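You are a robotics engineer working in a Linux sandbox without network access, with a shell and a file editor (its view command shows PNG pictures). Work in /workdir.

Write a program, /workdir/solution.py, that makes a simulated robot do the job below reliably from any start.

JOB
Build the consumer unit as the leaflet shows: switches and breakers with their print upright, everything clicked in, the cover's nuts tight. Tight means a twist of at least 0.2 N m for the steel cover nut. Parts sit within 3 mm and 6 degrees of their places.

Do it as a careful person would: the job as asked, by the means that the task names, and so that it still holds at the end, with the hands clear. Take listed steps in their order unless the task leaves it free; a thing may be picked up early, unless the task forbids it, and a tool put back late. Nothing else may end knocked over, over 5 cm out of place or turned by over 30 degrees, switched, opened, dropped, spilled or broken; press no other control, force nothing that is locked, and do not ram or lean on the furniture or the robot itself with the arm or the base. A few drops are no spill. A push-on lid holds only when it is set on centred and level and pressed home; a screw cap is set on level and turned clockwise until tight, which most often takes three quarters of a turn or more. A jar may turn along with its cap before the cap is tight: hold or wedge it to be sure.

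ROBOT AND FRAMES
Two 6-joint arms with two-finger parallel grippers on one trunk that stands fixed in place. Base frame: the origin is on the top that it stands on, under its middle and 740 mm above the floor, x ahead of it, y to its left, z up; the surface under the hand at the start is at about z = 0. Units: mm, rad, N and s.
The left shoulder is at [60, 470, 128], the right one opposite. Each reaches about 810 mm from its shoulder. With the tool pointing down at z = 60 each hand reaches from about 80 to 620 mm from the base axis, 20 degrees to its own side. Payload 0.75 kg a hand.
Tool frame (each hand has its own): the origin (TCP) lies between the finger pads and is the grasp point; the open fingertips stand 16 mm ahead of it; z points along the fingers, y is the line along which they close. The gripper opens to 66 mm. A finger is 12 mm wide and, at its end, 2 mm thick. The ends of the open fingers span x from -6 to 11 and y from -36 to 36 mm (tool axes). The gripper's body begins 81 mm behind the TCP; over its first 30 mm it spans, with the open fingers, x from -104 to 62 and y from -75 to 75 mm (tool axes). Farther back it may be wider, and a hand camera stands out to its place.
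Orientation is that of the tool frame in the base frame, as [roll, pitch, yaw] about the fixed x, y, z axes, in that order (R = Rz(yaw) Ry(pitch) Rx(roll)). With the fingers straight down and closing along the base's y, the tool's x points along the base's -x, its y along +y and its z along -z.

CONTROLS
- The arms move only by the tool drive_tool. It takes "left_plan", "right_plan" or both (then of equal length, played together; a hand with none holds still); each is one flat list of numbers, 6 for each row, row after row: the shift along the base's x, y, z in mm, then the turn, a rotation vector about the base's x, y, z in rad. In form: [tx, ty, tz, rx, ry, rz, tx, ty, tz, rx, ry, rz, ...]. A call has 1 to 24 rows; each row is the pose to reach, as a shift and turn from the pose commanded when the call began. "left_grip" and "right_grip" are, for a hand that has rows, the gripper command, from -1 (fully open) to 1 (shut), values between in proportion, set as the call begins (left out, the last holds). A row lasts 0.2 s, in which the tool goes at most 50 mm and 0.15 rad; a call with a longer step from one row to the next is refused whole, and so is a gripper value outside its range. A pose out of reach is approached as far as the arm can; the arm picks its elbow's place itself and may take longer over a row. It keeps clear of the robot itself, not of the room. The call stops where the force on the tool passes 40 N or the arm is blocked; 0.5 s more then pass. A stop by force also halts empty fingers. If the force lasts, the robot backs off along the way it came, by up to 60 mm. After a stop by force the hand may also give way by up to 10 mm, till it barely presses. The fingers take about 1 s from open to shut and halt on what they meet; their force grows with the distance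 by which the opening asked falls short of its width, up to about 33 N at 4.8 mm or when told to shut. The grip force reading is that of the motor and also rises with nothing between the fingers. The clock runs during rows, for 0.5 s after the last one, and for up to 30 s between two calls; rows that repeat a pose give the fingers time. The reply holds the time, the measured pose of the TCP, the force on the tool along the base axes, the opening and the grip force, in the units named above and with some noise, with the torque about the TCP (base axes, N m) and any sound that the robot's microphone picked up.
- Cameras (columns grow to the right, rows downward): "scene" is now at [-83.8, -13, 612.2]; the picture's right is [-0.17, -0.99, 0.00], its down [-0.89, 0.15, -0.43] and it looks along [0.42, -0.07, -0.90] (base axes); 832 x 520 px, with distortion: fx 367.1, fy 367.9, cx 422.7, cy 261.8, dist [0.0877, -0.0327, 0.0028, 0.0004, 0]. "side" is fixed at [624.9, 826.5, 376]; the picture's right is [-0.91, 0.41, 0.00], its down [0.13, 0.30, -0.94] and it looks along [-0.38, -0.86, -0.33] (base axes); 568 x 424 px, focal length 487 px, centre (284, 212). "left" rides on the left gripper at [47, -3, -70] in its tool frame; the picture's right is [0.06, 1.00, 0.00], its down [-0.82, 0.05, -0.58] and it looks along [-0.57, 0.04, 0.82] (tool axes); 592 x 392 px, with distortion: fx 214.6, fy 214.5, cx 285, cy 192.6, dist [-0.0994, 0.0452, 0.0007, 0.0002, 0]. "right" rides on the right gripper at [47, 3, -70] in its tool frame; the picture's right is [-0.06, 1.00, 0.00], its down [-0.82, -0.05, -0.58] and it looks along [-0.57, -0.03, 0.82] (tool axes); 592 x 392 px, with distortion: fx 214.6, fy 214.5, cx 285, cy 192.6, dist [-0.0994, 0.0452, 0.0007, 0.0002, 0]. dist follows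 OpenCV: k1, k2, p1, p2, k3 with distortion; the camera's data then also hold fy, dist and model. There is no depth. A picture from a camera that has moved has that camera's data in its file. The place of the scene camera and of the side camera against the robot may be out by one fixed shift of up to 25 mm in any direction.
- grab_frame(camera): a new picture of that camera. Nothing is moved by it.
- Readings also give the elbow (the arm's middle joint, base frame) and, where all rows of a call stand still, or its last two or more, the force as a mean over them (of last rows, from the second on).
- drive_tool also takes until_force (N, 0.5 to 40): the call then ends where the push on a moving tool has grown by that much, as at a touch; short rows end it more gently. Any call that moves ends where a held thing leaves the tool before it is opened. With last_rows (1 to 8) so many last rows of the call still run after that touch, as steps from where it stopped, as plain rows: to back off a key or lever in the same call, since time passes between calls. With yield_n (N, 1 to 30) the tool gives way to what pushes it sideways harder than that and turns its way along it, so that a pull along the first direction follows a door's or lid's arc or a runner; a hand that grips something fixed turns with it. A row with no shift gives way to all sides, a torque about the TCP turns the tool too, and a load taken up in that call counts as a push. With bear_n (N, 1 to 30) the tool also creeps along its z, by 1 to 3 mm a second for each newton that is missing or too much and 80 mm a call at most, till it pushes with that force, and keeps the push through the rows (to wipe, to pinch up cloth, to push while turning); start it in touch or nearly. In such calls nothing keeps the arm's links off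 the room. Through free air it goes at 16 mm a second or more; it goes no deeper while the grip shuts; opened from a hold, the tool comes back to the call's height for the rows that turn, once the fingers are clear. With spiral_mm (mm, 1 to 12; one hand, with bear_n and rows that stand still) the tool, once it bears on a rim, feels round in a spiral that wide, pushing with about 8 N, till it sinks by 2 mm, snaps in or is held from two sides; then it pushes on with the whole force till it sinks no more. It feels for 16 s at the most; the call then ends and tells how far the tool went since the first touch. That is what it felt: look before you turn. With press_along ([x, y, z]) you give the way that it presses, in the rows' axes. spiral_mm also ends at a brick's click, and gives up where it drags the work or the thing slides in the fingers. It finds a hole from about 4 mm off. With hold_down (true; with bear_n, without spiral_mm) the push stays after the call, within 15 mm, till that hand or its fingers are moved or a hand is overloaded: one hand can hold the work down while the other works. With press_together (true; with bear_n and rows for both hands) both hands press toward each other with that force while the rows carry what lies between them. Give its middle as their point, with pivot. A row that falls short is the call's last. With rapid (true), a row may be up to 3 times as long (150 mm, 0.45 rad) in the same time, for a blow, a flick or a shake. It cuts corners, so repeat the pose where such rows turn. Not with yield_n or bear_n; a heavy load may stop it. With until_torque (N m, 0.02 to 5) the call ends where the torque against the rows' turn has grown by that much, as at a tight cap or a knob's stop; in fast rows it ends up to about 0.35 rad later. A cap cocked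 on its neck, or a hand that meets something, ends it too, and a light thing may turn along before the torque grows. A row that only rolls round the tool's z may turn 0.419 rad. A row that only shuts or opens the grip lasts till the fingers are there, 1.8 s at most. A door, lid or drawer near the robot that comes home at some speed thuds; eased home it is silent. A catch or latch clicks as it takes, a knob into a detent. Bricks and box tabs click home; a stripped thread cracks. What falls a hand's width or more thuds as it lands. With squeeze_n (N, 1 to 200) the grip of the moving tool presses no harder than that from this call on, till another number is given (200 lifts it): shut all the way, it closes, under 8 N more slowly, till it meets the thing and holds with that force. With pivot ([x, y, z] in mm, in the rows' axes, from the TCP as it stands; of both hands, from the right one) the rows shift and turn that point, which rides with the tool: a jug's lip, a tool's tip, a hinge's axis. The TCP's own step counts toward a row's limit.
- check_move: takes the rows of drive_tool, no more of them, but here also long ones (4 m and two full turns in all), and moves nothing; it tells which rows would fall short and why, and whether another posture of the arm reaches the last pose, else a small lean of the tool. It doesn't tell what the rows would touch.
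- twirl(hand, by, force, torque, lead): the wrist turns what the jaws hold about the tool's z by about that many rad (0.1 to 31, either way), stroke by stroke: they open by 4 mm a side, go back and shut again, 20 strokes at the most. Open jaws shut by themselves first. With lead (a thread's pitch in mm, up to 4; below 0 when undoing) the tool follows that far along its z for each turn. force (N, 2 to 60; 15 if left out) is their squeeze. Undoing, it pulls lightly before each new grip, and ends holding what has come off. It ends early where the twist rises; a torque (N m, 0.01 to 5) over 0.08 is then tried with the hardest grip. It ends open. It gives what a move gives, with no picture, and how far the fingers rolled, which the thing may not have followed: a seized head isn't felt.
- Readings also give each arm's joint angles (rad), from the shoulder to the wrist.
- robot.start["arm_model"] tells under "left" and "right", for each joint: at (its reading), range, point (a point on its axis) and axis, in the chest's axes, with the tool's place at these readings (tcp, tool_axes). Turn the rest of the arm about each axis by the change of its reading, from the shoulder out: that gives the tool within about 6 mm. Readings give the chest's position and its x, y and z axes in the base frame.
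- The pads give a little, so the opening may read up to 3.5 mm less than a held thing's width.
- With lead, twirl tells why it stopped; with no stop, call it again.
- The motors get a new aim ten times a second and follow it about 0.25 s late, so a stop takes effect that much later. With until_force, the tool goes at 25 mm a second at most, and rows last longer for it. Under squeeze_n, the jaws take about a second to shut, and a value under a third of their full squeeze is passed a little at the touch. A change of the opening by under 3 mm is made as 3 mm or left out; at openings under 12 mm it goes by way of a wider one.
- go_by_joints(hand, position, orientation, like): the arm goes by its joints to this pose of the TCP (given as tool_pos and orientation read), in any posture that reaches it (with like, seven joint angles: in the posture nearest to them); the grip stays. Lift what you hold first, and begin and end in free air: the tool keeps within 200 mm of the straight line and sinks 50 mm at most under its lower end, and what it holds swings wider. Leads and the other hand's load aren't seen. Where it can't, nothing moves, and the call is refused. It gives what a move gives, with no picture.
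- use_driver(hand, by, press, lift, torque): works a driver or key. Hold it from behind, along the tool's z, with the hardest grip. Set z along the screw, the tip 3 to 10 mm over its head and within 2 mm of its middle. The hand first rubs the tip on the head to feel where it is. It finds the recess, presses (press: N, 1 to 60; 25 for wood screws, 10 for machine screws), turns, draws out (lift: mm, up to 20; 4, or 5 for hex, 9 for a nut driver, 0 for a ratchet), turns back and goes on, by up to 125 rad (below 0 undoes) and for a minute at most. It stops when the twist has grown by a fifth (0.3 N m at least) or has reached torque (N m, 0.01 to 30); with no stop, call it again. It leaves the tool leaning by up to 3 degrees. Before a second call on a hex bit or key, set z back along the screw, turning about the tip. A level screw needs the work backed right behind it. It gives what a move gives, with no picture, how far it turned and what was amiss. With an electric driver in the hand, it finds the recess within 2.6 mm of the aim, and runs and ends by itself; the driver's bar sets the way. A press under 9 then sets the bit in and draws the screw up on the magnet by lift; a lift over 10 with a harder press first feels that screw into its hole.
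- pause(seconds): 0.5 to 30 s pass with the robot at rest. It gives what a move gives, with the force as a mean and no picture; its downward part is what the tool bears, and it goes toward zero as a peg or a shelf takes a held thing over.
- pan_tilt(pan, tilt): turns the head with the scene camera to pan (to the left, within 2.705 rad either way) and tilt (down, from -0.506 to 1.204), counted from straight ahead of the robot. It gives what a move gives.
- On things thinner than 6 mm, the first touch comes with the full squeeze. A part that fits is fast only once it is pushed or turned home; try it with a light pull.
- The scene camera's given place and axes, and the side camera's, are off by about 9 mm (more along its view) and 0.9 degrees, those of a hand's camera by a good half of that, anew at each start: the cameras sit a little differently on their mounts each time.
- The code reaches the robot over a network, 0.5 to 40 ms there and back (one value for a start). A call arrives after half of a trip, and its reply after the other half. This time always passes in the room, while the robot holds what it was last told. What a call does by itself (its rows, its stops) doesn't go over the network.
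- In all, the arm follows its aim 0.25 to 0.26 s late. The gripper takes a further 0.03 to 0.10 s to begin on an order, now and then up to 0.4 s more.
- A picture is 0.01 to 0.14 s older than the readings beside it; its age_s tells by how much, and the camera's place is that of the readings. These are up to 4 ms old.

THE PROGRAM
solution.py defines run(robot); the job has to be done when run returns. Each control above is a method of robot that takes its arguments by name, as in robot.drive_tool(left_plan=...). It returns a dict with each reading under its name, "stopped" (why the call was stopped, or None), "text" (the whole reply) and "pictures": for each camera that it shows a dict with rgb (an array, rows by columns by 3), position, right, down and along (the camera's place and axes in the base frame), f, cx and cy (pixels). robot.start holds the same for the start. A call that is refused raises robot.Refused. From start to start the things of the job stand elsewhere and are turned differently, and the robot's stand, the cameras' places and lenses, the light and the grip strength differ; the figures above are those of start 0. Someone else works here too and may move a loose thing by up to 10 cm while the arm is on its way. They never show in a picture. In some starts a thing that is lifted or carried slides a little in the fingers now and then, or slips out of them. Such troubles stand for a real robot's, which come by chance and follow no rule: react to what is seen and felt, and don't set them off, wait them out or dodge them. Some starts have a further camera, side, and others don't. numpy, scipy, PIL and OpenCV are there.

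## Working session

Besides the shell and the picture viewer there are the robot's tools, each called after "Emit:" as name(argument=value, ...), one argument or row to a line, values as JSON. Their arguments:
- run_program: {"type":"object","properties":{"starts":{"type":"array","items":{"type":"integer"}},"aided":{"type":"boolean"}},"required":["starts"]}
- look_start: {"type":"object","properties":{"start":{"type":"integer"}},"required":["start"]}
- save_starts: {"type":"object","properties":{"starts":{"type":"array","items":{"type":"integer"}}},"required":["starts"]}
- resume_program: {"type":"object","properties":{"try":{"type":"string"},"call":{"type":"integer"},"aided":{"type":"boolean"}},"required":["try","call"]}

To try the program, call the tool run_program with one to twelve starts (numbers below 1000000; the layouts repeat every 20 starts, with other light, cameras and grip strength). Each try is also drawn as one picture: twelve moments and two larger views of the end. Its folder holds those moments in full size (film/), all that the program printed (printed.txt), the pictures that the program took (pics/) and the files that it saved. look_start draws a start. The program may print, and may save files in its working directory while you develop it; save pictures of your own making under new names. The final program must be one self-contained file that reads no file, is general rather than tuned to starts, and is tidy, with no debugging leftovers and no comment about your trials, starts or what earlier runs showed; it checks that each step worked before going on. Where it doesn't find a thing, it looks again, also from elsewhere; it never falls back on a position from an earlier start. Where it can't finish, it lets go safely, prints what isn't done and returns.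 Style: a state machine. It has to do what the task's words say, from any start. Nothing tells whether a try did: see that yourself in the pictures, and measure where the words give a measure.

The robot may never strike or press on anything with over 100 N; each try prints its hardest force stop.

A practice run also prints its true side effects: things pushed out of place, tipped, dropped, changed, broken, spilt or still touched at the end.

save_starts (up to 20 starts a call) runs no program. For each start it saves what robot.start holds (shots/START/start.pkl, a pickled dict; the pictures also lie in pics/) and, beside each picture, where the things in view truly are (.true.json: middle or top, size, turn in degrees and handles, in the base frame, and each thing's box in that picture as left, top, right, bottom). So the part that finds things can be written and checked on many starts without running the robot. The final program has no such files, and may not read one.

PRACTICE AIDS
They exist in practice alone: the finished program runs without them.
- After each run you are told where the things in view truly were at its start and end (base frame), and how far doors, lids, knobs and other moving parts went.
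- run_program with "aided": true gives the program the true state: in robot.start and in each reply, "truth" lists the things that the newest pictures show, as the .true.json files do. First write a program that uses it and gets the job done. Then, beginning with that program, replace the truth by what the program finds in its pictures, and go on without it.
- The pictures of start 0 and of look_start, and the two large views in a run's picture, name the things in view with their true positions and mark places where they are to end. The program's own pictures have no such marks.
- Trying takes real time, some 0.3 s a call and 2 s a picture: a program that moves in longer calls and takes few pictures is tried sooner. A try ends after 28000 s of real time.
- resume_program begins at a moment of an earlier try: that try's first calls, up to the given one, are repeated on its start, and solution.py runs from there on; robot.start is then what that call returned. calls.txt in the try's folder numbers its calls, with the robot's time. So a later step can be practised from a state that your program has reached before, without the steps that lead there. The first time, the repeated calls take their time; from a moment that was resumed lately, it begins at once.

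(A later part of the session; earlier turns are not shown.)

```bash
cd /workdir; ls; ls src dev; wc -l src/*; cat src/j_job.py
```

```text
dev
pics
runs
shots
solution.py
src
start0
tmp
dev:
__pycache__
bench.py
brief.py
calls.py
cases.py
ckpt.py
crop.py
ctx.py
devrun.py
ed.py
harvest.py
hooks.py
hv.py
k0.py
k1.py
mk.py
mock.py
mont.py
off.py
pf.py
plan.json
pm.py
presses.py
replay.py
seats.py
seg.sh
stock.py
tp.py
tq.py
watch.py
x_nut.py
x_part.py
x_probe.py
x_stage.py
x_stock.py
x_survey.py
x_survey_replay.py

src:
a_geometry.py
b_solids.py
c0_arm.py
c1_gripper.py
c2_parts.py
c3_kinds.py
d_vision.py
e_belief.py
f_view.py
g_room.py
h_plan.py
i_arm.py
j_job.py
   128 src/a_geometry.py
   159 src/b_solids.py
    73 src/c0_arm.py
    69 src/c1_gripper.py
    90 src/c2_parts.py
   141 src/c3_kinds.py
   393 src/d_vision.py
   109 src/e_belief.py
   386 src/f_view.py
   143 src/g_room.py
   168 src/h_plan.py
   345 src/i_arm.py
   528 src/j_job.py
  2732 total


# ---------------------------------------------------------------- the job

HEAD_AIMS = ((0.0, 1.0), (0.3, 0.95), (-0.3, 0.95))
SWEEP = np.array([(x, y, 0) for y in (0, 230, -230, 420, -420) for x in (380, 200, 550)])
PRESSES = (20, 28, 35, 46)
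WRIST_ANGLES = np.linspace(-2.78, 2.78, 33)
NUT_OPENING, NUT_PITCH, TIGHT = 32.5, 1.0, 0.42
PATIENCE = 130


class Job:
    """The state machine: each state is a method that does one thing and returns the next state.

    spent counts the states that the step at hand has gone through, and reopened the times that a
    built-in part has been pressed again. reviewed holds the parts inspected since the last search.
    """

    def __init__(self, robot):
        self.scene = Scene()
        self.rig = Rig(robot, self.scene)
        self.part = self.in_the_way = self.move = self.stroke = None
        self.seating = self.tight = False
        self.last_seen = TABLE.mean(0)
        self.spent, self.reopened, self.reviewed = collections.Counter(), collections.Counter(), set()

    def run(self):
        state = self.prepare
        while state:
            self.spent[state.__name__] += 1
            if self.spent.total() > PATIENCE or self.spent['prepare'] > 6 or self.spent['search'] > 6:
                state = self.give_up
            try:
                state = state()
            except (Setback, np.linalg.LinAlgError) as setback:
                print(f'Setback at {self.rig.time:.0f} s: {setback}')
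                state = self.recover

    @property
    def wanted(self):
        return self.scene.steps[0][0]

    @property
    def holder(self):
        return next((arm for arm in self.rig.arms if arm.held), None)

    @property
    def clicked(self):
        """Whether the part is at its seat and was heard to click in."""
        return self.seating and self.part.kind.entry.clicks and self.rig.heard_click

    @property
    def on_stud(self):
        """Whether the part is a nut that no hand carries and that may have caught the thread."""
        return self.part.kind is NUT and not self.holder and self.is_in(self.part)

    @property
    def stays(self):
        """Whether the part must not be lifted."""
        return self.on_stud or self.part in self.reopened

    # Finding things

    def prepare(self):
        """Clears the head's view, and finds the mat, the base and the parts in it."""
        scene = self.scene
        for arm in self.rig.arms:
            arm.jump(arm.home)
        view = self.rig.overview(HEAD_AIMS[(self.spent['prepare'] - 1) % len(HEAD_AIMS)])
        if not scene.bench and (sighting := view.find_bench()):
            scene.bench = view.adopt(sighting)
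        if not scene.bench or not (sighting := next(view.find([BASE], TABLE.mean(0), 620), None)):
            return self.prepare
        scene.base = view.adopt(sighting)
        view.take_stock(TABLE.mean(0), 620, False)
        return self.choose

    def calibrate(self):
        """Lets a hand find its fingers and the base, which ties its camera and its arm to the rest."""
        arm, base = next(arm for arm in self.rig.arms if not arm.calibrated), self.scene.base
        for distance in (190, 150, 220):
            self.rig.aim_at(base.middle - 30 * UP, distance, [arm])
            if self.rig.look(arm).track(base):
                arm.calibrated = True
                return self.choose
        raise Setback(f'the {arm.side} hand does not see the base')

    def survey(self):
        """Looks from the head for what has been moved, or is still missing."""
        scene = self.scene
        if self.spent['recover'] > 1:
            self.rig.park()
        view = self.rig.overview()
        for thing in scene.things:
            if not thing.parent and (view.surface(thing).match < 0.7 or thing is scene.base and self.spent['recover']):
                view.follow_up(thing)
        view.take_stock(TABLE.mean(0), 620, True)
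        return self.plan if self.holder else self.choose

    def choose(self):
        """Takes a part for the next step, leaving its like to the last seat of that kind; else one that may be it."""
        scene = self.scene
        if not all(arm.calibrated for arm in self.rig.arms):
            return self.calibrate
        self.in_the_way = None
        parts = [part for part in scene.parts if part.kind is self.wanted] or [
            part for part in scene.parts if part.kind in FAMILY[self.wanted] and part not in self.reviewed
            and (scene.missing(part.kind) < 0 or self.spent['search'] > 1)]
        if all(part.misses > 1 + self.spent['search'] for part in parts):
            return self.search
        seats = [scene.base.pose @ seat for kind, seat in scene.steps if kind is self.wanted]
        self.part = min(parts, key=lambda part: (not self.is_in(part), part.misses // 2,
                                                 part.middle @ (seats[-1] - seats[0])[:3, 3]))
        return self.plan if self.part.parent else self.inspect

    def search(self):
        """Looks for a missing part, in turn from the head and with the hands all over the table."""
        kind, scene, rig = self.wanted, self.scene, self.rig
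        self.reviewed.clear()
        if self.spent['search'] % 2:
            rig.park()
            rig.overview().take_stock(TABLE.mean(0), 620, True)
            return self.choose
        seat, missing = scene.base.pose @ scene.steps[0][1], scene.missing(kind)
        view = rig.look(rig.aim_at(seat[:3, 3], 130, rig.arms))
        view.follow_up(scene.base)
        sighting = Sighting(view, kind, shifted(seat, 3 * UP), spread(5, 10), view.placed(), tries=3)
        if sighting.good and sighting.fit.match > 0.8:
            scene.parts.append(view.adopt(sighting))
        for spot in [np.append(self.last_seen[:2], 0), *sorted(SWEEP, key=lambda spot: norm(spot[:2] - self.last_seen[:2]))]:
            if scene.missing(kind) < missing:
                break
            rig.look(rig.aim_at(spot, 160, rig.arms)).take_stock(spot, 170, True)
        return self.choose

    def inspect(self):
        """Has a close look at the part and at what stands round it, and more looks if that leaves doubt."""
        part, scene = self.part, self.scene
        arm = self.rig.aim_at(part.middle, 65 + 0.7 * part.kind.shape.radius, self.rig.arms,
                              functools.partial(scene.blindness, part))
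        view, eye = self.rig.look(arm), arm.camera.pose[:3, 3]
        part.vantages.append(eye)
        self.reviewed.add(part)
        if not view.find_again(part, 20) and not view.find_again(part, 130):
            if len(part.vantages) % 2:
                return self.inspect
            self.lose(part)
            return self.choose
        for other in scene.things:
            if other is not part and norm(other.middle - part.middle) < 70 + other.kind.shape.radius:
                view.follow_up(other)
        if part.untold(eye) > 0.12 and len(part.vantages) % 3:
            return self.inspect
        return self.plan

    def lose(self, part):
        self.last_seen = part.middle
        self.scene.parts.remove(part)

    # Moving a part

    def next_move(self, seat):
        setbacks = self.spent['recover'] + self.part.misses // 2 + self.spent['set_down'] // 4
        for least in (1.0, -1.5):
            if move := Planner(self.scene, self.rig.arms, self.part, seat, least, setbacks, self.stays).next_move():
                return move
        return None

    def plan(self):
        """Finds the next move toward the seat; for a wrong part in the hand, or one in the way, toward a free spot."""
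        part = self.part
        if part.kind is not self.wanted and not self.holder and part is not self.in_the_way:
            return self.choose
        self.move = self.next_move(self.scene.steps[0][1] if part.kind is self.wanted else None)
        if self.move:
            return getattr(self, self.move.action)
        if self.holder or self.stays or part is self.in_the_way:
            raise Setback(f'no way was found to move the {part.kind.name}')
        return self.make_room

    def make_room(self):
        """Turns to one of the nearest neighbours of a part that can't be gripped."""
        beads = apply(self.part.pose, self.part.kind.beads)
        gaps = {other: other.kind.shape.distance(apply(inverse(other.pose), beads)).min()
                for other in self.scene.parts if other is not self.part}
        near = sorted((other for other in gaps if gaps[other] < 50), key=gaps.get)
        if not near or self.spent['make_room'] % 3 == 1:
            raise Setback(f'no way was found to move the {self.part.kind.name}')
        self.part = self.in_the_way = near[self.spent['make_room'] // 3 % len(near)]
        return self.inspect

    def pick(self):
        (_, arm, grip, station, _), part, rig = self.move, self.part, self.rig
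        part.local = part.local @ inverse(part.pose) @ station.at
        rig.travel(arm, station.empty.path[-1])
        if self.on_stud:
            return self.regrip
        part.misses += 1
        if not self.spot(arm) and not self.stays:
            return self.inspect
        station = Station(rig.room(arm, part), arm.side, part.kind, part.pose, grip, station.least - 1, not self.stays)
        if np.isinf(station.cost) or self.on_stud:
            return self.plan
        self.grasp(arm, grip, station.opening)
        if self.stays or self.is_in(part) and np.isfinite(grip.seating):
            self.move, self.seating = self.move._replace(station=station), True
            return self.regrip if part.kind is NUT else self.press
        arm.follow(np.vstack([arm.q, station.laden.path[1:]]), 12)
        self.watch(arm)
        return self.plan

    def spot(self, arm):
        """Measures the part from a hand, with the base if it is in there, and tells whether it showed."""
        view = self.rig.look(arm)
        if self.scene.over_base(self.part.kind, self.part.pose):
            self.scene.base.loosen(spread((1, 1, 0), (0, 0, 0.4)))
            view.track(self.scene.base, NUDGE)
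        return view.track(self.part, spread(4, 8) if self.part.parent else NUDGE)

    def grasp(self, arm, grip, opening):
        """Brings the open fingers round the part, under the camera's eye, and shuts them."""
        part, tool = self.part, grip.tool
        before = shifted(tool, -(reach_in(part.kind, tool) + 4) * tool[:3, 2])
        arm.jaws(opening)
        arm.glide([part.pose @ before])
        if not self.rig.look(arm).track(part, NUDGE):
            raise Setback(f'the {part.kind.name} is not where it was')
        arm.align(arm.tool, part.pose @ before, sizes((2.5, 1.5, 4), 2.5), 3)
        arm.glide([part.pose @ shifted(tool, -3 * tool[:3, 2])])
        self.rig.look(arm).track(part, NUDGE)
        arm.align(arm.tool, part.pose @ tool, sizes((1.0, 1.2, 1.3), 1.5))
        arm.jaws(0)
        if not -4.5 < arm.opening - grip.width < 3:
            raise Setback(f'the fingers shut to {arm.opening} mm on the {part.kind.name}')
        held = inverse(arm.tool.pose) @ part.pose
        held = pose(rot_between(held[:3, :3] @ tool[:3, 1], Y)) @ shifted(held, -Y * apply(held, tool[:3, 3])[1])
        self.rig.other(arm).held = None
        part.put(held, spread((1.5, 0.5, 1.5), (1.5, 4, 1.5)), arm.tool)
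        arm.held, arm.grip, part.misses = part, grip, 0

    def watch(self, arm):
        """Checks that the part is still in the fingers, measures how it sits there, and returns the view."""
        part, view = arm.held, self.rig.look(arm)
        about_tips = lever(part.local[:3, 3] - TIP)
        part.loosen(about_tips @ spread((0.5, 0.1, 0.5), (0.3, 1.5, 0.3)) @ about_tips.T)
        if arm.emptied:
            raise Setback(f'the {part.kind.name} has left the fingers')
        seen = any(view.track(part, about_tips @ spread((5, 0.5, 5), (3, swing, 3)) @ about_tips.T) for swing in (10, 30))
        part.misses = 0 if seen else part.misses + 1
        return view

    def let_go(self, arm, opening):
        """Opens the fingers and draws them off the part."""
        part = self.part
        arm.held = None
        arm.jaws(opening)
        way = Exit(self.rig.room(arm, part), arm.side, part.kind, part.pose, arm.tool.pose, arm.opening, False)
        if way.path is None:
            arm.glide([shifted(arm.tool.pose, -40 * arm.tool.pose[:3, 2])])
        else:
            arm.follow(way.path, 12)

    def set_down(self):
        (_, arm, _, station, _), part, at = self.move, self.part, self.move.station.at
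        self.rig.travel(arm, station.laden.path[-1])
        self.watch(arm)
        if self.has_slid():
            return self.plan
        arm.glide([shifted(at, 6 * UP) @ inverse(part.local)])
        arm.align(part, shifted(at, 6 * UP), sizes((5, 5, 3), (1.5, 1.5, 180)), 3)
        if arm.lower(part, shifted(at, -2 * UP)) > 7:
            raise Setback(f'the {part.kind.name} does not come down')
        part.put(*self.scene.laid(part.kind, at[:3, :3], part.middle, 3, 4))
        self.in_the_way = None
        self.let_go(arm, station.opening)
        return self.plan if self.rig.look(arm).track(part, NUDGE) else self.inspect

    def has_slid(self):
        """Whether the part sits so differently in the fingers that the planned move no longer holds."""
        return (np.abs(difference(inverse(self.part.local), self.move.grip.tool)) > sizes(4, 6)).any()

    def hand_over(self):
        giver, (_, taker, grip, _, _), part, rig = self.move.arm, self.move.taker, self.part, self.rig
        rig.travel(giver, joints_for(giver.side, self.move.station.tool))
        self.watch(giver)
        station = Station(rig.room(taker, part), taker.side, part.kind, part.pose, grip, 1.0, lifts=False)
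        if np.isinf(station.cost):
            raise Setback(f'the {taker.side} hand has no room to take the {part.kind.name}')
        rig.travel(taker, station.empty.path[-1])
        if not rig.look(taker).track(part, spread(4, 8)):
            raise Setback(f'the {taker.side} hand does not see the {part.kind.name}')
        self.grasp(taker, grip, station.opening)
        self.let_go(giver, giver.grip.width + 12)
        self.watch(taker)
        return self.plan

    # Building it in

    def seat_of(self, part):
        """The pose in the base, among those that look the same, at which a part would be seated."""
        seats, local = self.scene.steps[0][1] @ part.kind.same, inverse(self.scene.base.pose) @ part.pose
        return seats[(seats[:, :3, :3] * local[:3, :3]).sum((1, 2)).argmax()]

    def off_seat(self, part):
        """The step from its seat to where a part is, in the base's axes."""
        step = difference(inverse(self.scene.base.pose) @ part.pose, self.seat_of(part))
        return step * (1, 1, 1, 1, 1, not part.kind.round)

    def is_in(self, part):
        """Whether a part is inside what guides it to its seat."""
        step, limits = self.off_seat(part), sizes((4, 4, 99), 7) * (2 if part.kind.round else 1)
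        return part.kind is self.wanted and step[2] < part.kind.entry.inside and (np.abs(step) < limits).all()

    def over_seat(self, offset):
        """The held part's pose at an offset from its seat."""
        return self.scene.base.pose @ shifted(self.seat_of(self.part), offset + X * self.part.kind.entry.aside)

    def find_seat(self, arm):
        """Measures the held part and the base in one picture, and returns the view."""
        base, view = self.scene.base, self.watch(arm)
        base.loosen(spread((0.3, 0.3, 0), (0, 0, 0.1)))
        if not view.track(base, NUDGE):
            raise Setback('the base is not where it was')
        if self.part.misses > 1:
            arm.grip = arm.grip._replace(seating=np.inf)
        if self.part.misses:
            raise Setback(f'the {self.part.kind.name} is not made out in the fingers')
        return view

    def seat(self):
        """Brings the part over its seat, making sure once more that it is the right one and the right way round."""
        arm, part = self.move.arm, self.part
        self.rig.travel(arm, self.move.station.laden.path[-1])
        view = self.find_seat(arm)
        if part.kind.flips:
            known = view.sight(part)
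            best = view.best_way_round(view.sight(part, in_doubt=True), part)
            if best.good and best.rank > known.rank + 0.15 * abs(known.rank):
                part.kind, part.local = best.kind, inverse(arm.tool.pose) @ best.pose
                arm.grip = arm.grip._replace(tool=inverse(part.local))
                return self.plan
        if self.has_slid():
            return self.plan
        aside, low = 6 * X * (part.kind in MODULES), part.kind.entry.meets + 6
        heights = (max(self.off_seat(part)[2] - 10, low + 5), low)
        arm.glide([self.over_seat(aside + height * UP) @ inverse(part.local) for height in heights])
        self.seating, self.rig.heard_click = True, False
        return self.insert

    def insert(self):
        """Lines the part up just above what guides it in and lowers it; each new attempt aims a little differently."""
        arm, part, attempt = self.move.arm, self.part, self.spent['insert'] - 1
        entry, stray = part.kind.entry, rot_z(2.4 * attempt) @ Y * min(attempt, 1)
        for _ in range(3):
            self.find_seat(arm)
            before = arm.linkage.q
            arm.align(part, self.over_seat(stray + (entry.meets + 3) * UP), entry.tolerance)
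            if norm(arm.linkage.q - before) < 0.02:
                break
        if entry.meets < 10 or arm.lower(part, self.over_seat(stray + (entry.meets - 6) * UP)) < 4:
            arm.lower(part, self.over_seat(stray - 2.5 * UP))
        if self.clicked:
            return self.press
        self.find_seat(arm)
        if not self.is_in(part) or part.kind in MODULES and self.off_seat(part)[2] > 1.8 + 0.5 * attempt:
            return self.lift
        return self.regrip if part.kind is NUT else self.press

    def lift(self):
        """Lifts a part that did not go in, to try again; every third time it is gripped anew."""
        arm, part = self.move.arm, self.part
        arm.glide([shifted(arm.tool.pose, (part.kind.entry.meets + 4 - min(self.off_seat(part)[2], 4)) * UP)], 5, False)
        if self.spent['lift'] % 3 and np.isfinite(arm.actual_grip().seating):
            return self.insert
        arm.grip = arm.grip._replace(seating=np.inf)
        raise Setback(f'the {part.kind.name} does not go into its seat')

    def press(self):
        """Presses the part home, harder and harder till it clicks or gives way to the side.

        One that should click and doesn't is in turn left there to be gripped anew, and lifted out.
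        """
        arm, part = self.move.arm, self.part
        start, force = self.off_seat(part), 0
        for wanted in PRESSES if part.kind.entry.clicks else PRESSES[:1]:
            force += np.clip(wanted - arm.force[2], 0, 16) if force else wanted
            if self.clicked or arm.bear(force) or norm((self.off_seat(part) - start)[:2]) > 3:
                break
        arm.bear(2)
        return self.release if self.clicked or self.spent['press'] % 2 or not part.kind.entry.clicks else self.lift

    def regrip(self):
        """Leaves the nut on its stud, turns the wrist back above it, and takes it anew, square and well down."""
        arm, part, base = self.move.arm, self.part, self.scene.base
        arm.bear(0)
        arm.held, arm.grip = None, NUT.grips[0]
        part.put(shifted(self.seat_of(part), max(self.off_seat(part)[2], 0) * UP), spread((0.4, 0.4, 1.2), 1), base)
        arm.jaws(NUT_OPENING)
        self.stroke = self.free_stroke(arm)
        arm.glide([self.round_nut(arm, 12)])
        arm.roll(self.stroke[0])
        if self.spot(arm) and not self.is_in(part):
            raise Setback('the nut is not on its stud')
        arm.align(arm.tool, self.round_nut(arm, 12), sizes((1.8, 1.8, 9), (3, 3, 180)), 2)
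        arm.glide([self.round_nut(arm, 0)])
        arm.align(arm.tool, self.round_nut(arm, 0), sizes((1, 1, 1.1), (1.5, 1.5, 180)), 4)
        arm.jaws(0)
        if not arm.emptied:
            return self.tighten
        if self.off_seat(part)[2] > 1.5:
            part.local = self.seat_of(part)
        else:
            part.put(part.pose, spread(3, 3))
        raise Setback('the fingers have missed the nut')

    def round_nut(self, arm, above):
        """The tool's pose, turned as it is but square to the stud, with the fingers round the nut or that far above."""
        seat, tool = self.scene.base.pose @ self.seat_of(self.part), arm.tool.pose
        height = self.off_seat(self.part)[2] + arm.grip.tool[2, 3] + above
        return pose(rot_between(tool[:3, 2], -seat[:3, 2]) @ tool[:3, :3], apply(seat, height * UP))

    def free_stroke(self, arm):
        """The wrist's first and last angle at which the fingers can open round the nut and keep off the switches."""
        path = np.tile(joints_for(arm.side, self.round_nut(arm, 0)), (len(WRIST_ANGLES), 1))
        path[:, 5] = WRIST_ANGLES
        gaps = self.rig.room(arm, self.part).clearance(*beads_at(arm.side, path, arm.beads()))
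        return WRIST_ANGLES[gaps > min(3.5, np.median(gaps) - 0.1)][[0, -1]]

    def tighten(self):
        """Gives the nut a stroke, a slow one if it is nearly down; the wrist's torque tells when it is tight.

        A nut that goes round and round is taken to be upside down, and lifted off.
        """
        arm, part, down = self.move.arm, self.part, self.off_seat(self.part)[2] < 3
        arm.bear(3.5)
        for angle in (self.stroke.mean(), self.stroke[1]):
            if (arm.roll(angle, 0.12 if down else 0.4, until_torque=0.2) or arm.twist > 0.3) and arm.wring(TIGHT):
                self.tight = down
                return self.release
            if arm.emptied:
                raise Setback('the fingers have slipped off the nut')
        part.local = shifted(part.local, -NUT_PITCH * np.ptp(self.stroke) / (2 * pi) * UP)
        if self.spent['tighten'] % 18:
            return self.regrip
        part.put(inverse(arm.tool.pose) @ part.pose @ NUT.flips[0], spread(1.5, 2), arm.tool)
        arm.held, arm.grip = part, Grip(inverse(part.local), arm.grip.width, np.inf)
        raise Setback('the nut does not catch the thread')

    def release(self):
        part, seat = self.part, self.seat_of(self.part)
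        part.put(seat, spread(2, 3), self.scene.base)
        self.let_go(self.move.arm, NUT_OPENING - 2.5 if part.kind is NUT else self.move.station.opening)
        return self.check

    def check(self):
        """Makes sure that the part has clicked in or is screwed down or, unless it should click, is seen in its seat."""
        part = self.part
        seen = self.spot(self.move.arm) and (np.abs(self.off_seat(part)) < sizes((3, 3, 3.5), 6)).all()
        if not (self.clicked or self.tight or part in self.reopened or seen and not part.kind.entry.clicks):
            raise Setback(f'the {part.kind.name} is not home')
        return self.tick_off

    def tick_off(self):
        """Ends a step. While a latch that has popped is still undone, the parts near where it was heard are pressed again."""
        scene, rig = self.scene, self.rig
        scene.build_in(self.part)
        self.spent.clear()
        self.reviewed.clear()
        self.part, self.seating, self.tight, rig.heard_click = None, False, False, False
        for part in scene.parts:
            part.vantages.clear()
        latched = [part for part in scene.built if part.kind.entry.clicks]
        if rig.latches < len(latched) and self.reopened.total() < 6:
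            self.part = min(latched, key=lambda part: 25 * self.reopened[part] + norm(rig.popped_at - part.middle[:2], axis=1).min())
            self.reopened[self.part] += 1
            scene.reopen(self.part)
            return self.plan
        return self.survey if scene.steps else self.finish

    # When things go wrong, and at the end

    def recover(self):
        """Gets the hands clear, so that the step can be taken up again from what is seen."""
        if not self.scene.base:
            return self.prepare
        done = self.clicked or self.tight or self.part in self.reopened
        if done and self.holder:
            return self.release
        if self.part and self.part.parent is self.scene.base and not self.stays:
            self.part.put(self.part.pose, spread(3, 3))
        if arm := self.holder:
            arm.jaws(0)
            if arm.emptied:
                arm.held = None
                self.lose(self.part)
        for arm in sorted(self.rig.arms, key=lambda arm: bool(arm.held)):
            self.rig.withdraw(arm)
        self.seating = False
        return self.tick_off if done else self.survey

    def give_up(self):
        """Sets down what a hand holds, and tells what is not done."""
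        for _ in range(3):
            with contextlib.suppress(Setback):
                if self.holder:
                    self.rig.withdraw(self.holder)
                    self.move = self.next_move(None)
                    if self.move:
                        getattr(self, self.move.action)()
        with contextlib.suppress(Setback):
            if arm := self.holder:
                arm.lower(arm.held, arm.held.kind.resting(arm.held.pose[:3, :3], arm.held.middle, 0))
                self.let_go(arm, OPEN)
        print('Not done:', ', '.join(kind.name for kind, _ in self.scene.steps))
        return self.finish()

    def finish(self):
        if self.rig.latches < sum(part.kind.entry.clicks for part in self.scene.built):
            print('Not done: a part has come out of its latch')
        with contextlib.suppress(Setback):
            if self.scene.base:
                self.rig.park()
        return None


def run(robot):
    Job(robot).run()
```

```bash
cd /workdir; cat src/i_arm.py src/g_room.py
```

```text
# ---------------------------------------------------------------- driving the arms

STIFFNESS = np.array([43, 265, 227, 78, 37, 10.4])
RUB, RUB_PER_LOAD = np.array([4.5, 3.5, 2.5, 5, 3.7, 6.7]) / 1000, np.array([0, 1.5, 2.2, 0, 0, 0]) / 1000
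AIM_NOISE = 0.0025
WOBBLE = spread(1.2, 0.35)
SUBSETS = np.array(list(itertools.product((0, 1), repeat=6)))


class Setback(Exception):
    """Something did not go as it should."""


class Lag:
    """How far an arm's joints trail their aims, by their load and by friction; learnt as they move."""

    def __init__(self):
        self.gains = np.tile([0.0, 1.0, 1.0], (6, 1))
        self.doubt = np.tile(np.diag([0.002, 0.2, 0.3]) ** 2, (6, 1, 1))

    @staticmethod
    def terms(loads, way):
        return np.column_stack([np.ones(6), -0.75 * loads / STIFFNESS, (RUB + RUB_PER_LOAD * np.abs(loads)) * way])

    def at(self, loads, way):
        return (self.terms(loads, way) * self.gains).sum(1)

    def learn(self, loads, way, lag):
        terms, surprise = self.terms(loads, way), np.clip(lag - self.at(loads, way), -0.01, 0.01)
        for j in np.flatnonzero(np.abs(way) > 0.9):
            self.doubt[j] += np.diag([0.0003, 0.005, 0.02]) ** 2
            across = self.doubt[j] @ terms[j]
            gain = across / (terms[j] @ across + AIM_NOISE ** 2)
            self.gains[j] += gain * surprise[j]
            self.doubt[j] -= np.outer(gain, across)


class Arm:
    """An arm with its gripper and camera. Its joint angles q are those that give the tool's true pose.

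    It is adrift after a stop, which leaves it unclear what it was last told.
    """

    def __init__(self, rig, side):
        belief, start = rig.scene.belief, rig.robot.start
        self.rig, self.side, self.lag = rig, side, Lag()
        self.held = self.grip = self.commanded = None
        self.calibrated = self.shut = self.adrift = False
        self.linkage = Linkage(belief, side)
        self.wobble = Frame(belief, np.eye(4), WOBBLE, self.linkage)
        self.tool = Frame(belief, np.eye(4), spread(1.2, 0.35), self.wobble)
        self.read(start)
        mount = inverse(self.reading) @ camera_pose(start['pictures'][side])
        into = lever(np.zeros(3), mount[:3, :3])
        self.camera = Camera(belief, side, mount, into @ spread((5, 5, 9), 0.5) @ into.T, self.tool)
        self.home = joints_for(side, pose(pointing(0), SHOULDERS[side] * (5, 1, 1.8)))

    @property
    def q(self):
        return joints_for(self.side, self.tool.pose)

    @property
    def emptied(self):
        """Whether the fingers have shut farther than the grip on the part allows."""
        return self.opening < self.grip.width - 5

    def read(self, reply):
        self.opening, self.force = reply[f'{self.side}_gripper_width'], np.array(reply[f'{self.side}_force'])
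        self.reading = pose(Rotation.from_euler('xyz', reply[f'{self.side}_orientation']).as_matrix(),
                            reply[f'{self.side}_tool_pos'])
        self.twist = -self.reading[:3, 2] @ reply[f'{self.side}_ft_torque']
        q = joints_for(self.side, self.reading)
        moved = norm(q - self.linkage.q)
        self.linkage.read(q)
        if moved > 0.005:
            kept = math.exp(-moved / 2)
            self.wobble.local = blend(np.eye(4), self.wobble.local, kept)
            self.wobble.belief.fade(self.wobble, kept, WOBBLE * (1 - kept ** 2) + spread(0.15, 0.05))

    def beads(self):
        hand = hand_beads(round(self.opening))
        return np.vstack([hand, carried(self.held.kind, self.held.local)]) if self.held else hand

    def shapes(self):
        posture = self.linkage.posture
        return [(HAND_SHAPE, self.tool.pose), (fingers(self.opening), self.tool.pose),
                (FOREARM_SHAPE, pose(posture.forearm, posture.elbow)),
                (UPPER_ARM_SHAPE, pose(posture.upper_arm, posture.shoulder))]

    def actual_grip(self):
        """The grip as the part truly sits in the fingers; it won't do for seating if the part has slid far."""
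        tool = inverse(self.held.local)
        slid = norm(apply(tool, TIP) - apply(self.grip.tool, TIP)) > 9 or tool[2, 2] > -0.62
        return Grip(tool, self.grip.width, np.inf if slid else self.grip.seating)

    def send(self, poses, turn=0.145, **options):
        """Commands the tool's readings through poses, a row each, and tells why it stopped short if it did."""
        rows, last = [], self.commanded
        for T in poses:
            step = difference(T, last)
            count = math.ceil(max(norm(step[:3]) / 49, norm(step[3:]) / turn, 0.5))
            rows, last = rows + [nudged(last, step * (i + 1) / count) for i in range(count)], T
        while rows:
            plan = [difference(T, self.commanded) for T in rows[:24]]
            plan = list(itertools.takewhile(lambda row: norm(row[3:]) < 2.85, plan))
            reply = self.rig.call('drive_tool', **{f'{self.side}_plan': np.ravel(plan).tolist()}, **options)
            if reply['stopped']:
                self.commanded, self.adrift = Posture(self.side, self.resting_aim()).tool, True
                return reply['stopped']
            self.commanded, rows = rows[len(plan) - 1], rows[len(plan):]
        return None

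    def resting_aim(self, way=0.0):
        """The aim that keeps the joints where they stand."""
        return self.linkage.q + self.lag.at(self.linkage.loads, way)

    def moor(self):
        """Settles what the arm was last told, if a stop has left that unclear."""
        if self.adrift:
            with contextlib.suppress(Setback):
                self.jump(joints_for(self.side, self.commanded))

    def drive(self, readings, ways, free=True):
        """Drives the joints through readings, aiming past them by their lag."""
        self.moor()
        aims = [q + self.lag.at(Posture(self.side, q).loads(), way) for q, way in zip(readings, ways)]
        if stopped := self.send(Posture(self.side, aims + aims[-1:]).tool):
            raise Setback(f'the {self.side} arm stopped: {stopped}')
        if free and not self.adrift:
            if norm(difference(Posture(self.side, readings[-1]).tool, self.reading)[:3]) > 14:
                raise Setback(f'the {self.side} arm is held up')
            self.lag.learn(self.linkage.loads, ways[-1], aims[-1] - self.linkage.q)

    def readings_for(self, tools):
        q = joints_for(self.side, tools @ inverse(self.wobble.local @ self.tool.local))
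        return q - [self.linkage.offsets(Posture(self.side, row).loads()) for row in q]

    def jump(self, q):
        """Goes straight to joint readings, which also settles what the arm was last told."""
        T, sign = Posture(self.side, q).tool, -np.sign(SHOULDERS[self.side][1])
        self.rig.call('go_by_joints', hand=self.side, position=T[:3, 3].tolist(),
                      orientation=Rotation.from_matrix(T[:3, :3]).as_euler('xyz').tolist(),
                      like=np.insert(q * (sign, 1, 1, sign, 1, sign), 2, 0).tolist())
        self.commanded, self.adrift = T, False

    def follow(self, path, pace, free=True):
        """Follows joint angles at a pace in mm a row, given for each of them, easing in and out."""
        lengths = norm(np.diff(path, axis=0) * levers(self.side, path), axis=1)
        steps = np.array([difference(B, A) for A, B in itertools.pairwise(Posture(self.side, path).tool)])
        time = np.append(0, np.cumsum(1e-6 + np.max([lengths / np.broadcast_to(pace, len(path))[1:],
                                                     norm(steps[:, :3], axis=1) / 43, norm(steps[:, 3:], axis=1) / 0.13], 0)))
        shares = np.cumsum([0.5] + [1] * max(0, math.ceil(time[-1] - 1.12)) + [0.5, 0.12])
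        rows = np.column_stack([np.interp(shares / shares[-1] * time[-1], time, q) for q in path.T])
        readings = self.readings_for(Posture(self.side, rows).tool)
        steps = np.diff([self.linkage.q, *readings], axis=0)
        steps[-1] += steps[-2]
        self.drive(readings, np.clip(steps / 0.002, -1, 1), free)

    def glide(self, goals, pace=12, free=True):
        """Moves the tool along straight lines to one pose after another."""
        line = [self.tool.pose]
        for goal in goals:
            line += [blend(line[-1], goal, share) for share in np.linspace(0, 1, 9)[1:]]
        path = joints_for(self.side, np.array(line))
        if leeway(path).min() < min(-0.15, leeway(path[0]) - 0.05):
            raise Setback(f'the {self.side} arm can not go there')
        self.follow(path, pace, free)

    def align(self, frame, goal, tolerance, tries=6):
        """Nudges a frame that rides on the tool to a pose, by the fewest joints that will do."""
        weights = lever(np.zeros(3), goal[:3, :3].T) / tolerance[:, None]
        for _ in range(tries):
            error = weights @ difference(goal, frame.pose)
            if np.abs(error).max() < 1:
                break
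            slopes = weights @ self.linkage.posture.jacobian(frame.pose[:3, 3]) * SUBSETS[1:, None]
            steps = np.linalg.solve(slopes.transpose(0, 2, 1) @ slopes + 100 * np.eye(6), (error @ slopes)[..., None])
            left = ((error - (slopes @ steps)[..., 0]) ** 2).sum(1) + (slopes ** 2).sum((1, 2)) * AIM_NOISE ** 2 / 2
            if left.min() > 0.75 * error @ error:
                break
            step = steps[left.argmin(), :, 0]
            self.drive([self.linkage.q + step], [np.sign(step)])
        return np.abs(weights @ difference(goal, frame.pose)).max()

    def lower(self, frame, goal):
        """Lowers a frame that rides on the tool to a pose till it rests on something, and tells how far short it is."""
        above = difference(frame.pose, goal)[2]
        for height in np.linspace(above, 0, math.ceil(above / 7) + 1)[1:]:
            for _ in range(2):
                self.glide([shifted(goal, height * UP) @ inverse(frame.local)], 4, False)
                if (above := difference(frame.pose, goal)[2]) < height + 4:
                    break
            else:
                break
        return above

    def bear(self, force):
        """Aims the joints, from where they stand, so that they push what the fingers hold down with a force."""
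        self.moor()
        point = self.held.middle if self.held else apply(self.tool.pose, TIP * Z)
        torques = -force * self.linkage.posture.jacobian(point)[2] / 1000
        aims = self.resting_aim(0.5 * np.tanh(torques / 0.3)) + torques / STIFFNESS
        return self.send([blend(self.commanded, Posture(self.side, aims).tool, share) for share in (0.5, 1, 1)])

    def roll(self, to, pace=0.4, **options):
        """Turns the wrist alone to an angle, and tells why it stopped short if it did."""
        start = joints_for(self.side, self.commanded)[5]
        angles = np.linspace(0, to - start, math.ceil(abs(to - start) / pace) + 1)[1:]
        return self.send([self.commanded @ pose(rot_z(angle)) for angle in angles], 0.41, **options)

    def wring(self, twist):
        """Turns the wrist on in small steps till its torque reads that much, and tells whether it came to that."""
        for _ in range(10):
            step = min((twist - self.twist) / STIFFNESS[5], 0.05) + 0.015
            self.roll(min(joints_for(self.side, self.commanded)[5] + step, 3.05))
            if self.twist > twist or self.emptied:
                break
        return self.twist > twist and not self.emptied

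    def jaws(self, opening):
        self.shut = opening == 0
        self.send([self.commanded], **{f'{self.side}_grip': 1 - 2 * min(opening, OPEN) / OPEN})


class Rig:
    """The robot's controls, with what they tell kept up to date.

    latches counts those that were heard to click in, less those that popped out again with the hands at popped_at.
    """

    def __init__(self, robot, scene):
        self.robot, self.scene, self.time = robot, scene, 0.0
        self.heard_click, self.latches, self.popped_at = False, 0, None
        self.arms = [Arm(self, side) for side in SHOULDERS]
        self.head = Camera(scene.belief, 'scene', np.eye(4), spread(16, 1))

    def call(self, control, **arguments):
        try:
            reply = getattr(self.robot, control)(**arguments)
        except self.robot.Refused as refusal:
            raise Setback(f'{control} was refused: {refusal}')
        if control != 'grab_frame':
            self.time = reply['t']
            for arm in self.arms:
                arm.read(reply)
        for sound in re.findall('snap|click|pop', ' '.join(re.findall('(?m)^heard:.*', reply['text']))):
            self.heard_click = sound != 'pop'
            self.latches += 1 if self.heard_click else -1
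            if not self.heard_click:
                self.popped_at = np.array([arm.tool.pose[:2, 3] for arm in self.arms])
        return reply

    def other(self, arm):
        return self.arms[arm is self.arms[0]]

    def room(self, arm, without=None):
        """What an arm has to keep clear of."""
        other = self.other(arm)
        return Room.of(self.scene, without or arm.held).with_arm(Posture(other.side, other.q), other.opening)

    def travel(self, arm, goal):
        """Takes an arm to joint angles by a way that keeps clear, after the other arm has made room."""
        other = self.other(arm)
        if not other.held and goal is not arm.home and norm(other.q - other.home) > 0.2:
            self.travel(other, other.home)
        room, beads = self.room(arm), arm.beads()
        corners = route(room, arm.side, arm.q, goal, beads)
        if corners is None:
            raise Setback(f'the {arm.side} arm finds no clear way')
        path = sampled(arm.side, corners, 14)
        arm.follow(path, np.clip(2 * room.clearance(*beads_at(arm.side, path, beads)) - 5, 12, 55))

    def park(self):
        for arm in self.arms:
            if norm(arm.q - arm.home) > 0.2:
                self.travel(arm, arm.home)

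    def withdraw(self, arm):
        """Takes a hand away from whatever it is near: upward with its part, or backward without it if that sticks."""
        arm.moor()
        if arm.held and self.hemmed_in(arm):
            with contextlib.suppress(Setback):
                arm.glide([shifted(arm.tool.pose, 50 * UP)], 8, False)
            if arm.adrift:
                arm.held.put(arm.held.pose, spread(5, 5))
                arm.held = None
        if not arm.held:
            if arm.shut and arm.opening > 3:
                arm.jaws(arm.opening + 10)
            for way in [-arm.tool.pose[:3, 2], UP] * self.hemmed_in(arm):
                with contextlib.suppress(Setback):
                    return arm.glide([shifted(arm.tool.pose, 50 * way)], 8, False)

    def hemmed_in(self, arm):
        return bool(self.room(arm).clearance(*beads_at(arm.side, arm.q[None], arm.beads()))[0] < 15)

    def aim_at(self, point, distance, arms, blindness=lambda eye: 0):
        """Points the handiest of these arms at a point, from a distance, and returns it."""
        tools = np.array([pose(R, point - R @ (-0.2 * distance, 0, distance)) for R in (
            pointing(facing, lean) for facing in np.arange(12) * pi / 6 for lean in (0, 0.3, 0.6, 0.9))])
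        options = []
        for arm in arms:
            q = joints_for(arm.side, tools)
            costs = strain(arm.side, tools, MAT_TOP) + 0.15 * norm(q - arm.q, axis=1)
            options += [(cost + blindness((tool @ arm.camera.local)[:3, 3]), arm, goal)
                        for cost, tool, goal in zip(costs, tools, q) if np.isfinite(cost)]
        for _, arm, goal in sorted(options, key=lambda option: option[0]):
            if Room.of(self.scene, None).clearance(*beads_at(arm.side, goal[None], hand_beads(OPEN)))[0] > 22:
                self.travel(arm, goal)
                if arm.opening < OPEN - 3:
                    arm.jaws(OPEN)
                return arm
        if distance > 300:
            raise Setback('no hand can look there')
        return self.aim_at(point, distance + 40, arms, blindness)

    def shoot(self, camera):
        return self.call('grab_frame', camera=camera.name)['pictures'][camera.name]

    def overview(self, aim=None):
        """A view from the head, after turning it to a pan and tilt if these are given."""
        if aim:
            self.call('pan_tilt', pan=aim[0], tilt=aim[1])
        shot, robot = self.shoot(self.head), [shape for arm in self.arms for shape in arm.shapes()]
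        if aim:
            self.head.put(camera_pose(shot), spread(16, 1))
            view = View(self.scene, self.head, shot, robot)
            self.head.balance(view.picture.colours(view.over_table()))
        return View(self.scene, self.head, shot, robot)

    def look(self, arm):
        """A view from a hand; until it is calibrated, its fingers and its colour cast are found in it first."""
        shot, robot = self.shoot(arm.camera), self.other(arm).shapes()
        view = View(self.scene, arm.camera, shot, robot)
        if not arm.calibrated:
            fit = find_fingers(view.picture, arm.opening, inverse(arm.camera.local))
            if fit.match > 0.6:
                view.take(arm.tool, fit)
            arm.camera.balance(view.picture.colours(view.over_table()))
            view = View(self.scene, arm.camera, shot, robot)
        into = inverse(arm.camera.local)
        view.picture.blank_out(view.picture.covered([apply(into, c) for c, _ in finger_solids(arm.opening)], 3))
        return view


# ---------------------------------------------------------------- keeping clear

# The camera's post and the arms' pedestals; the leaflet with its stand, in the leaflet's own frame.
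FIXTURES = blocks_of([box((-120, 50), (-50, 50), (0, 130), 'robot'), box((-130, 25), (-25, 25), (0, 700), 'robot'),
                      *(box((60 - r, 60 + r), (s * 470 - r, s * 470 + r), (0, top), 'robot')
                        for s in SIDES for r, top in ((105, 15), (75, 180)))])
LEAFLET = blocks_of([box((-210, 210), (0, 300), (-60, 0), 'white')])
LEAFLET_ON_BENCH = pose(rot_x(radians(60)), (0, 122, 3))
AMPLE, HIGH_ROAD = 30.0, 95.0


def beads_at(side, q, beads):
    """The forearm's beads and the given ones of the tool, in the base frame, for each row of joint angles."""
    posture = Posture(side, q)
    forearm = posture.elbow[:, None] + np.linspace(0, 1, 7)[:, None] * (posture.wrist - posture.elbow)[:, None]
    points = np.hstack([beads[:, :3] @ posture.tool[:, :3, :3].transpose(0, 2, 1) + posture.tool[:, None, :3, 3], forearm])
    return points, np.append(beads[:, 3], np.full(7, 45))


def carried(kind, held_at):
    """The beads of a part that a hand holds at a pose in its tool frame."""
    return np.pad(apply(held_at, kind.beads), ((0, 0), (0, 1)))


class Room:
    """The ground, and obstacles that each have a pose and blocks; round ones are turned about their z."""

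    def __init__(self, ground, obstacles):
        self.ground, self.obstacles = ground, obstacles

    @classmethod
    def of(cls, scene, without):
        return cls(scene.ground, [(np.eye(4), FIXTURES, False), (scene.bench.pose @ LEAFLET_ON_BENCH, LEAFLET, False)]
                   + [(thing.pose, thing.kind.blocks, thing.kind.round) for thing in scene.things if thing is not without])

    def with_arm(self, posture, opening):
        return Room(self.ground, self.obstacles + [
            (posture.tool, hand_blocks(opening), False),
            (pose(posture.forearm, posture.elbow), blocks_of(FOREARM_SHAPE.solids), False)])

    def clearance(self, points, radii):
        """How far each row of beads is from everything, up to AMPLE."""
        flat, reach = points.reshape(-1, 3), np.tile(radii, len(points)) + AMPLE
        gaps = flat[:, 2] - self.ground(flat)
        for T, blocks, round_ in self.obstacles:
            low, high = blocks[:, 0].min(0), blocks[:, 1].max(0)
            top = T[2, 3] + np.maximum(T[2, :3] * low, T[2, :3] * high).sum()
            which = np.flatnonzero(flat[:, 2] - reach < top)
            local = (flat[which] - T[:3, 3]) @ T[:3, :3]
            near = np.maximum(low - local, local - high).max(1) < reach[which]
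            which, local = which[near], local[near]
            if round_:
                local = np.column_stack([norm(local[:, :2], axis=1), np.zeros(len(local)), local[:, 2]])
            beyond = np.maximum(blocks[:, 0] - local[:, None], local[:, None] - blocks[:, 1])
            distance = norm(np.maximum(beyond, 0), axis=2) + np.minimum(beyond.max(2), 0)
            gaps[which] = np.minimum(gaps[which], distance.min(1))
        return np.minimum((gaps.reshape(len(points), -1) - radii).min(1), AMPLE)


def levers(side, path):
    """About how far the hand goes for each rad of each joint."""
    return np.array([norm(Posture(side, path).tool[:, :3, 3] - SHOULDERS[side], axis=1).max(), 450, 450, 250, 250, 250])


def sampled(side, corners, pitch):
    """Joint angles along straight lines between corners, about that many mm of the hand's way apart."""
    path, scale = [corners[:1]], levers(side, corners)
    for a, b in itertools.pairwise(corners):
        path.append(np.linspace(a, b, 2 + int(norm((b - a) * scale) / pitch))[1:])
    return np.vstack(path)


def lacking(gaps, wanted, ramp):
    """The most by which the gaps along a path fall short; from its ends on, what is wanted grows by a ramp."""
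    steps = ramp * np.arange(len(gaps))
    return (np.minimum(wanted, np.minimum(gaps[0] + steps, gaps[-1] + steps[::-1]) - 3) - gaps).max()


def route(room, side, start, goal, beads):
    """The corners of a way by the joints that keeps clear: straight if it can, else raised and drawn in."""
    draw, raised = np.random.default_rng(2), np.array([0, -1, 0, 0, 0, 0])
    detours = [[]] + [vias for lift in (0.07, 0.15, 0.27, 0.42) for a, b in [(start + raised * lift, goal + raised * lift)]
                      for vias in ([a], [b], [a, b])]
    for _ in range(90):
        lift, fold = draw.uniform(0.05, 0.4, 2), draw.uniform(0, 0.8)
        middle = start + (goal - start) * draw.random(6) + raised * (lift.mean() + fold) + (0, 0, 1.3 * fold, 0, 0, 0)
        detours.append([start + raised * lift[0], np.clip(middle, LOWEST, HIGHEST), goal + raised * lift[1]])
    best, shortfall = None, 22
    for vias in detours:
        corners = np.array([start, *vias, goal])
        path = sampled(side, corners, 14)
        points, radii = beads_at(side, path, beads)
        gaps, heights = room.clearance(points, radii), (points[..., 2] - radii).min(1)
        short = max(lacking(gaps, AMPLE - 6, 2.5), min(6, 0.3 * lacking(heights, HIGH_ROAD, 5)))
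        if leeway(path).min() > min(0, leeway(start), leeway(goal)) - 0.03 and gaps.min() > min(6, gaps[0], gaps[-1]) - 1 \
                and short < shortfall:
            best, shortfall = corners, short
            if shortfall <= 0:
                break
    return best


class Exit:
    """The straight way of a hand from where it holds a part to where it is clear, with or without the part.

    If need be, it stretches the arm a little past the joint angles that are used otherwise.
    """

    def __init__(self, room, side, kind, at, tool, opening, laden):
        line = np.repeat(tool[None], 18, 0)
        line[:, :3, 3] += np.arange(18)[:, None] * 8 * (UP if laden else -tool[:3, 2])
        path = joints_for(side, line)
        path = path[np.logical_and.accumulate((leeway(path) > -0.12) & (np.abs(path - path[0]).max(1) < 1.2))]
        self.path, self.tightest, self.stretch = None, -np.inf, 0.0
        if len(path) > 1:
            hand = beads_at(side, path, hand_beads(round(opening)))
            gaps = room.clearance(*hand)
            load = beads_at(side, path, carried(kind, inverse(tool) @ at)) if laden else hand
            rest = (room if laden else Room(room.ground, [(at, kind.blocks, kind.round)])).clearance(*load)
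            clear, stretch = np.minimum(np.minimum(gaps, rest), 20), np.maximum(-leeway(path), 0)
            end = (clear + 100 * (clear > 9) + 0.1 * np.minimum(load[0][..., 2].min(1), 90) - 400 * stretch).argmax()
            if clear[end] > 9:
                self.path, self.tightest, self.stretch = path[:end + 1], gaps[:end + 1].min(), stretch[end]


class Station:
    """A hand with a grip on a part at a pose: how it gets there and away, and what that costs."""

    def __init__(self, room, side, kind, at, grip, least, lifts=True):
        self.at, self.tool, self.least, self.cost = at, at @ grip.tool, least, np.inf
        for gap in (14, 8):
            self.opening = min(OPEN, grip.width + gap)
            self.empty = self.laden = Exit(room, side, kind, at, self.tool, self.opening, False)
            if self.empty.tightest > least + 0.4 * (gap - 8):
                break
        if lifts and self.empty.tightest > least:
            self.laden = Exit(room, side, kind, at, self.tool, grip.width, True)
        tightest = min(self.empty.tightest, self.laden.tightest)
        if tightest > least:
            self.cost = 0.3 * (gap == 8) + 1.2 * max(0.0, 1 - (tightest - least) / 5) \
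                + 40 * max(self.empty.stretch, self.laden.stretch)
```

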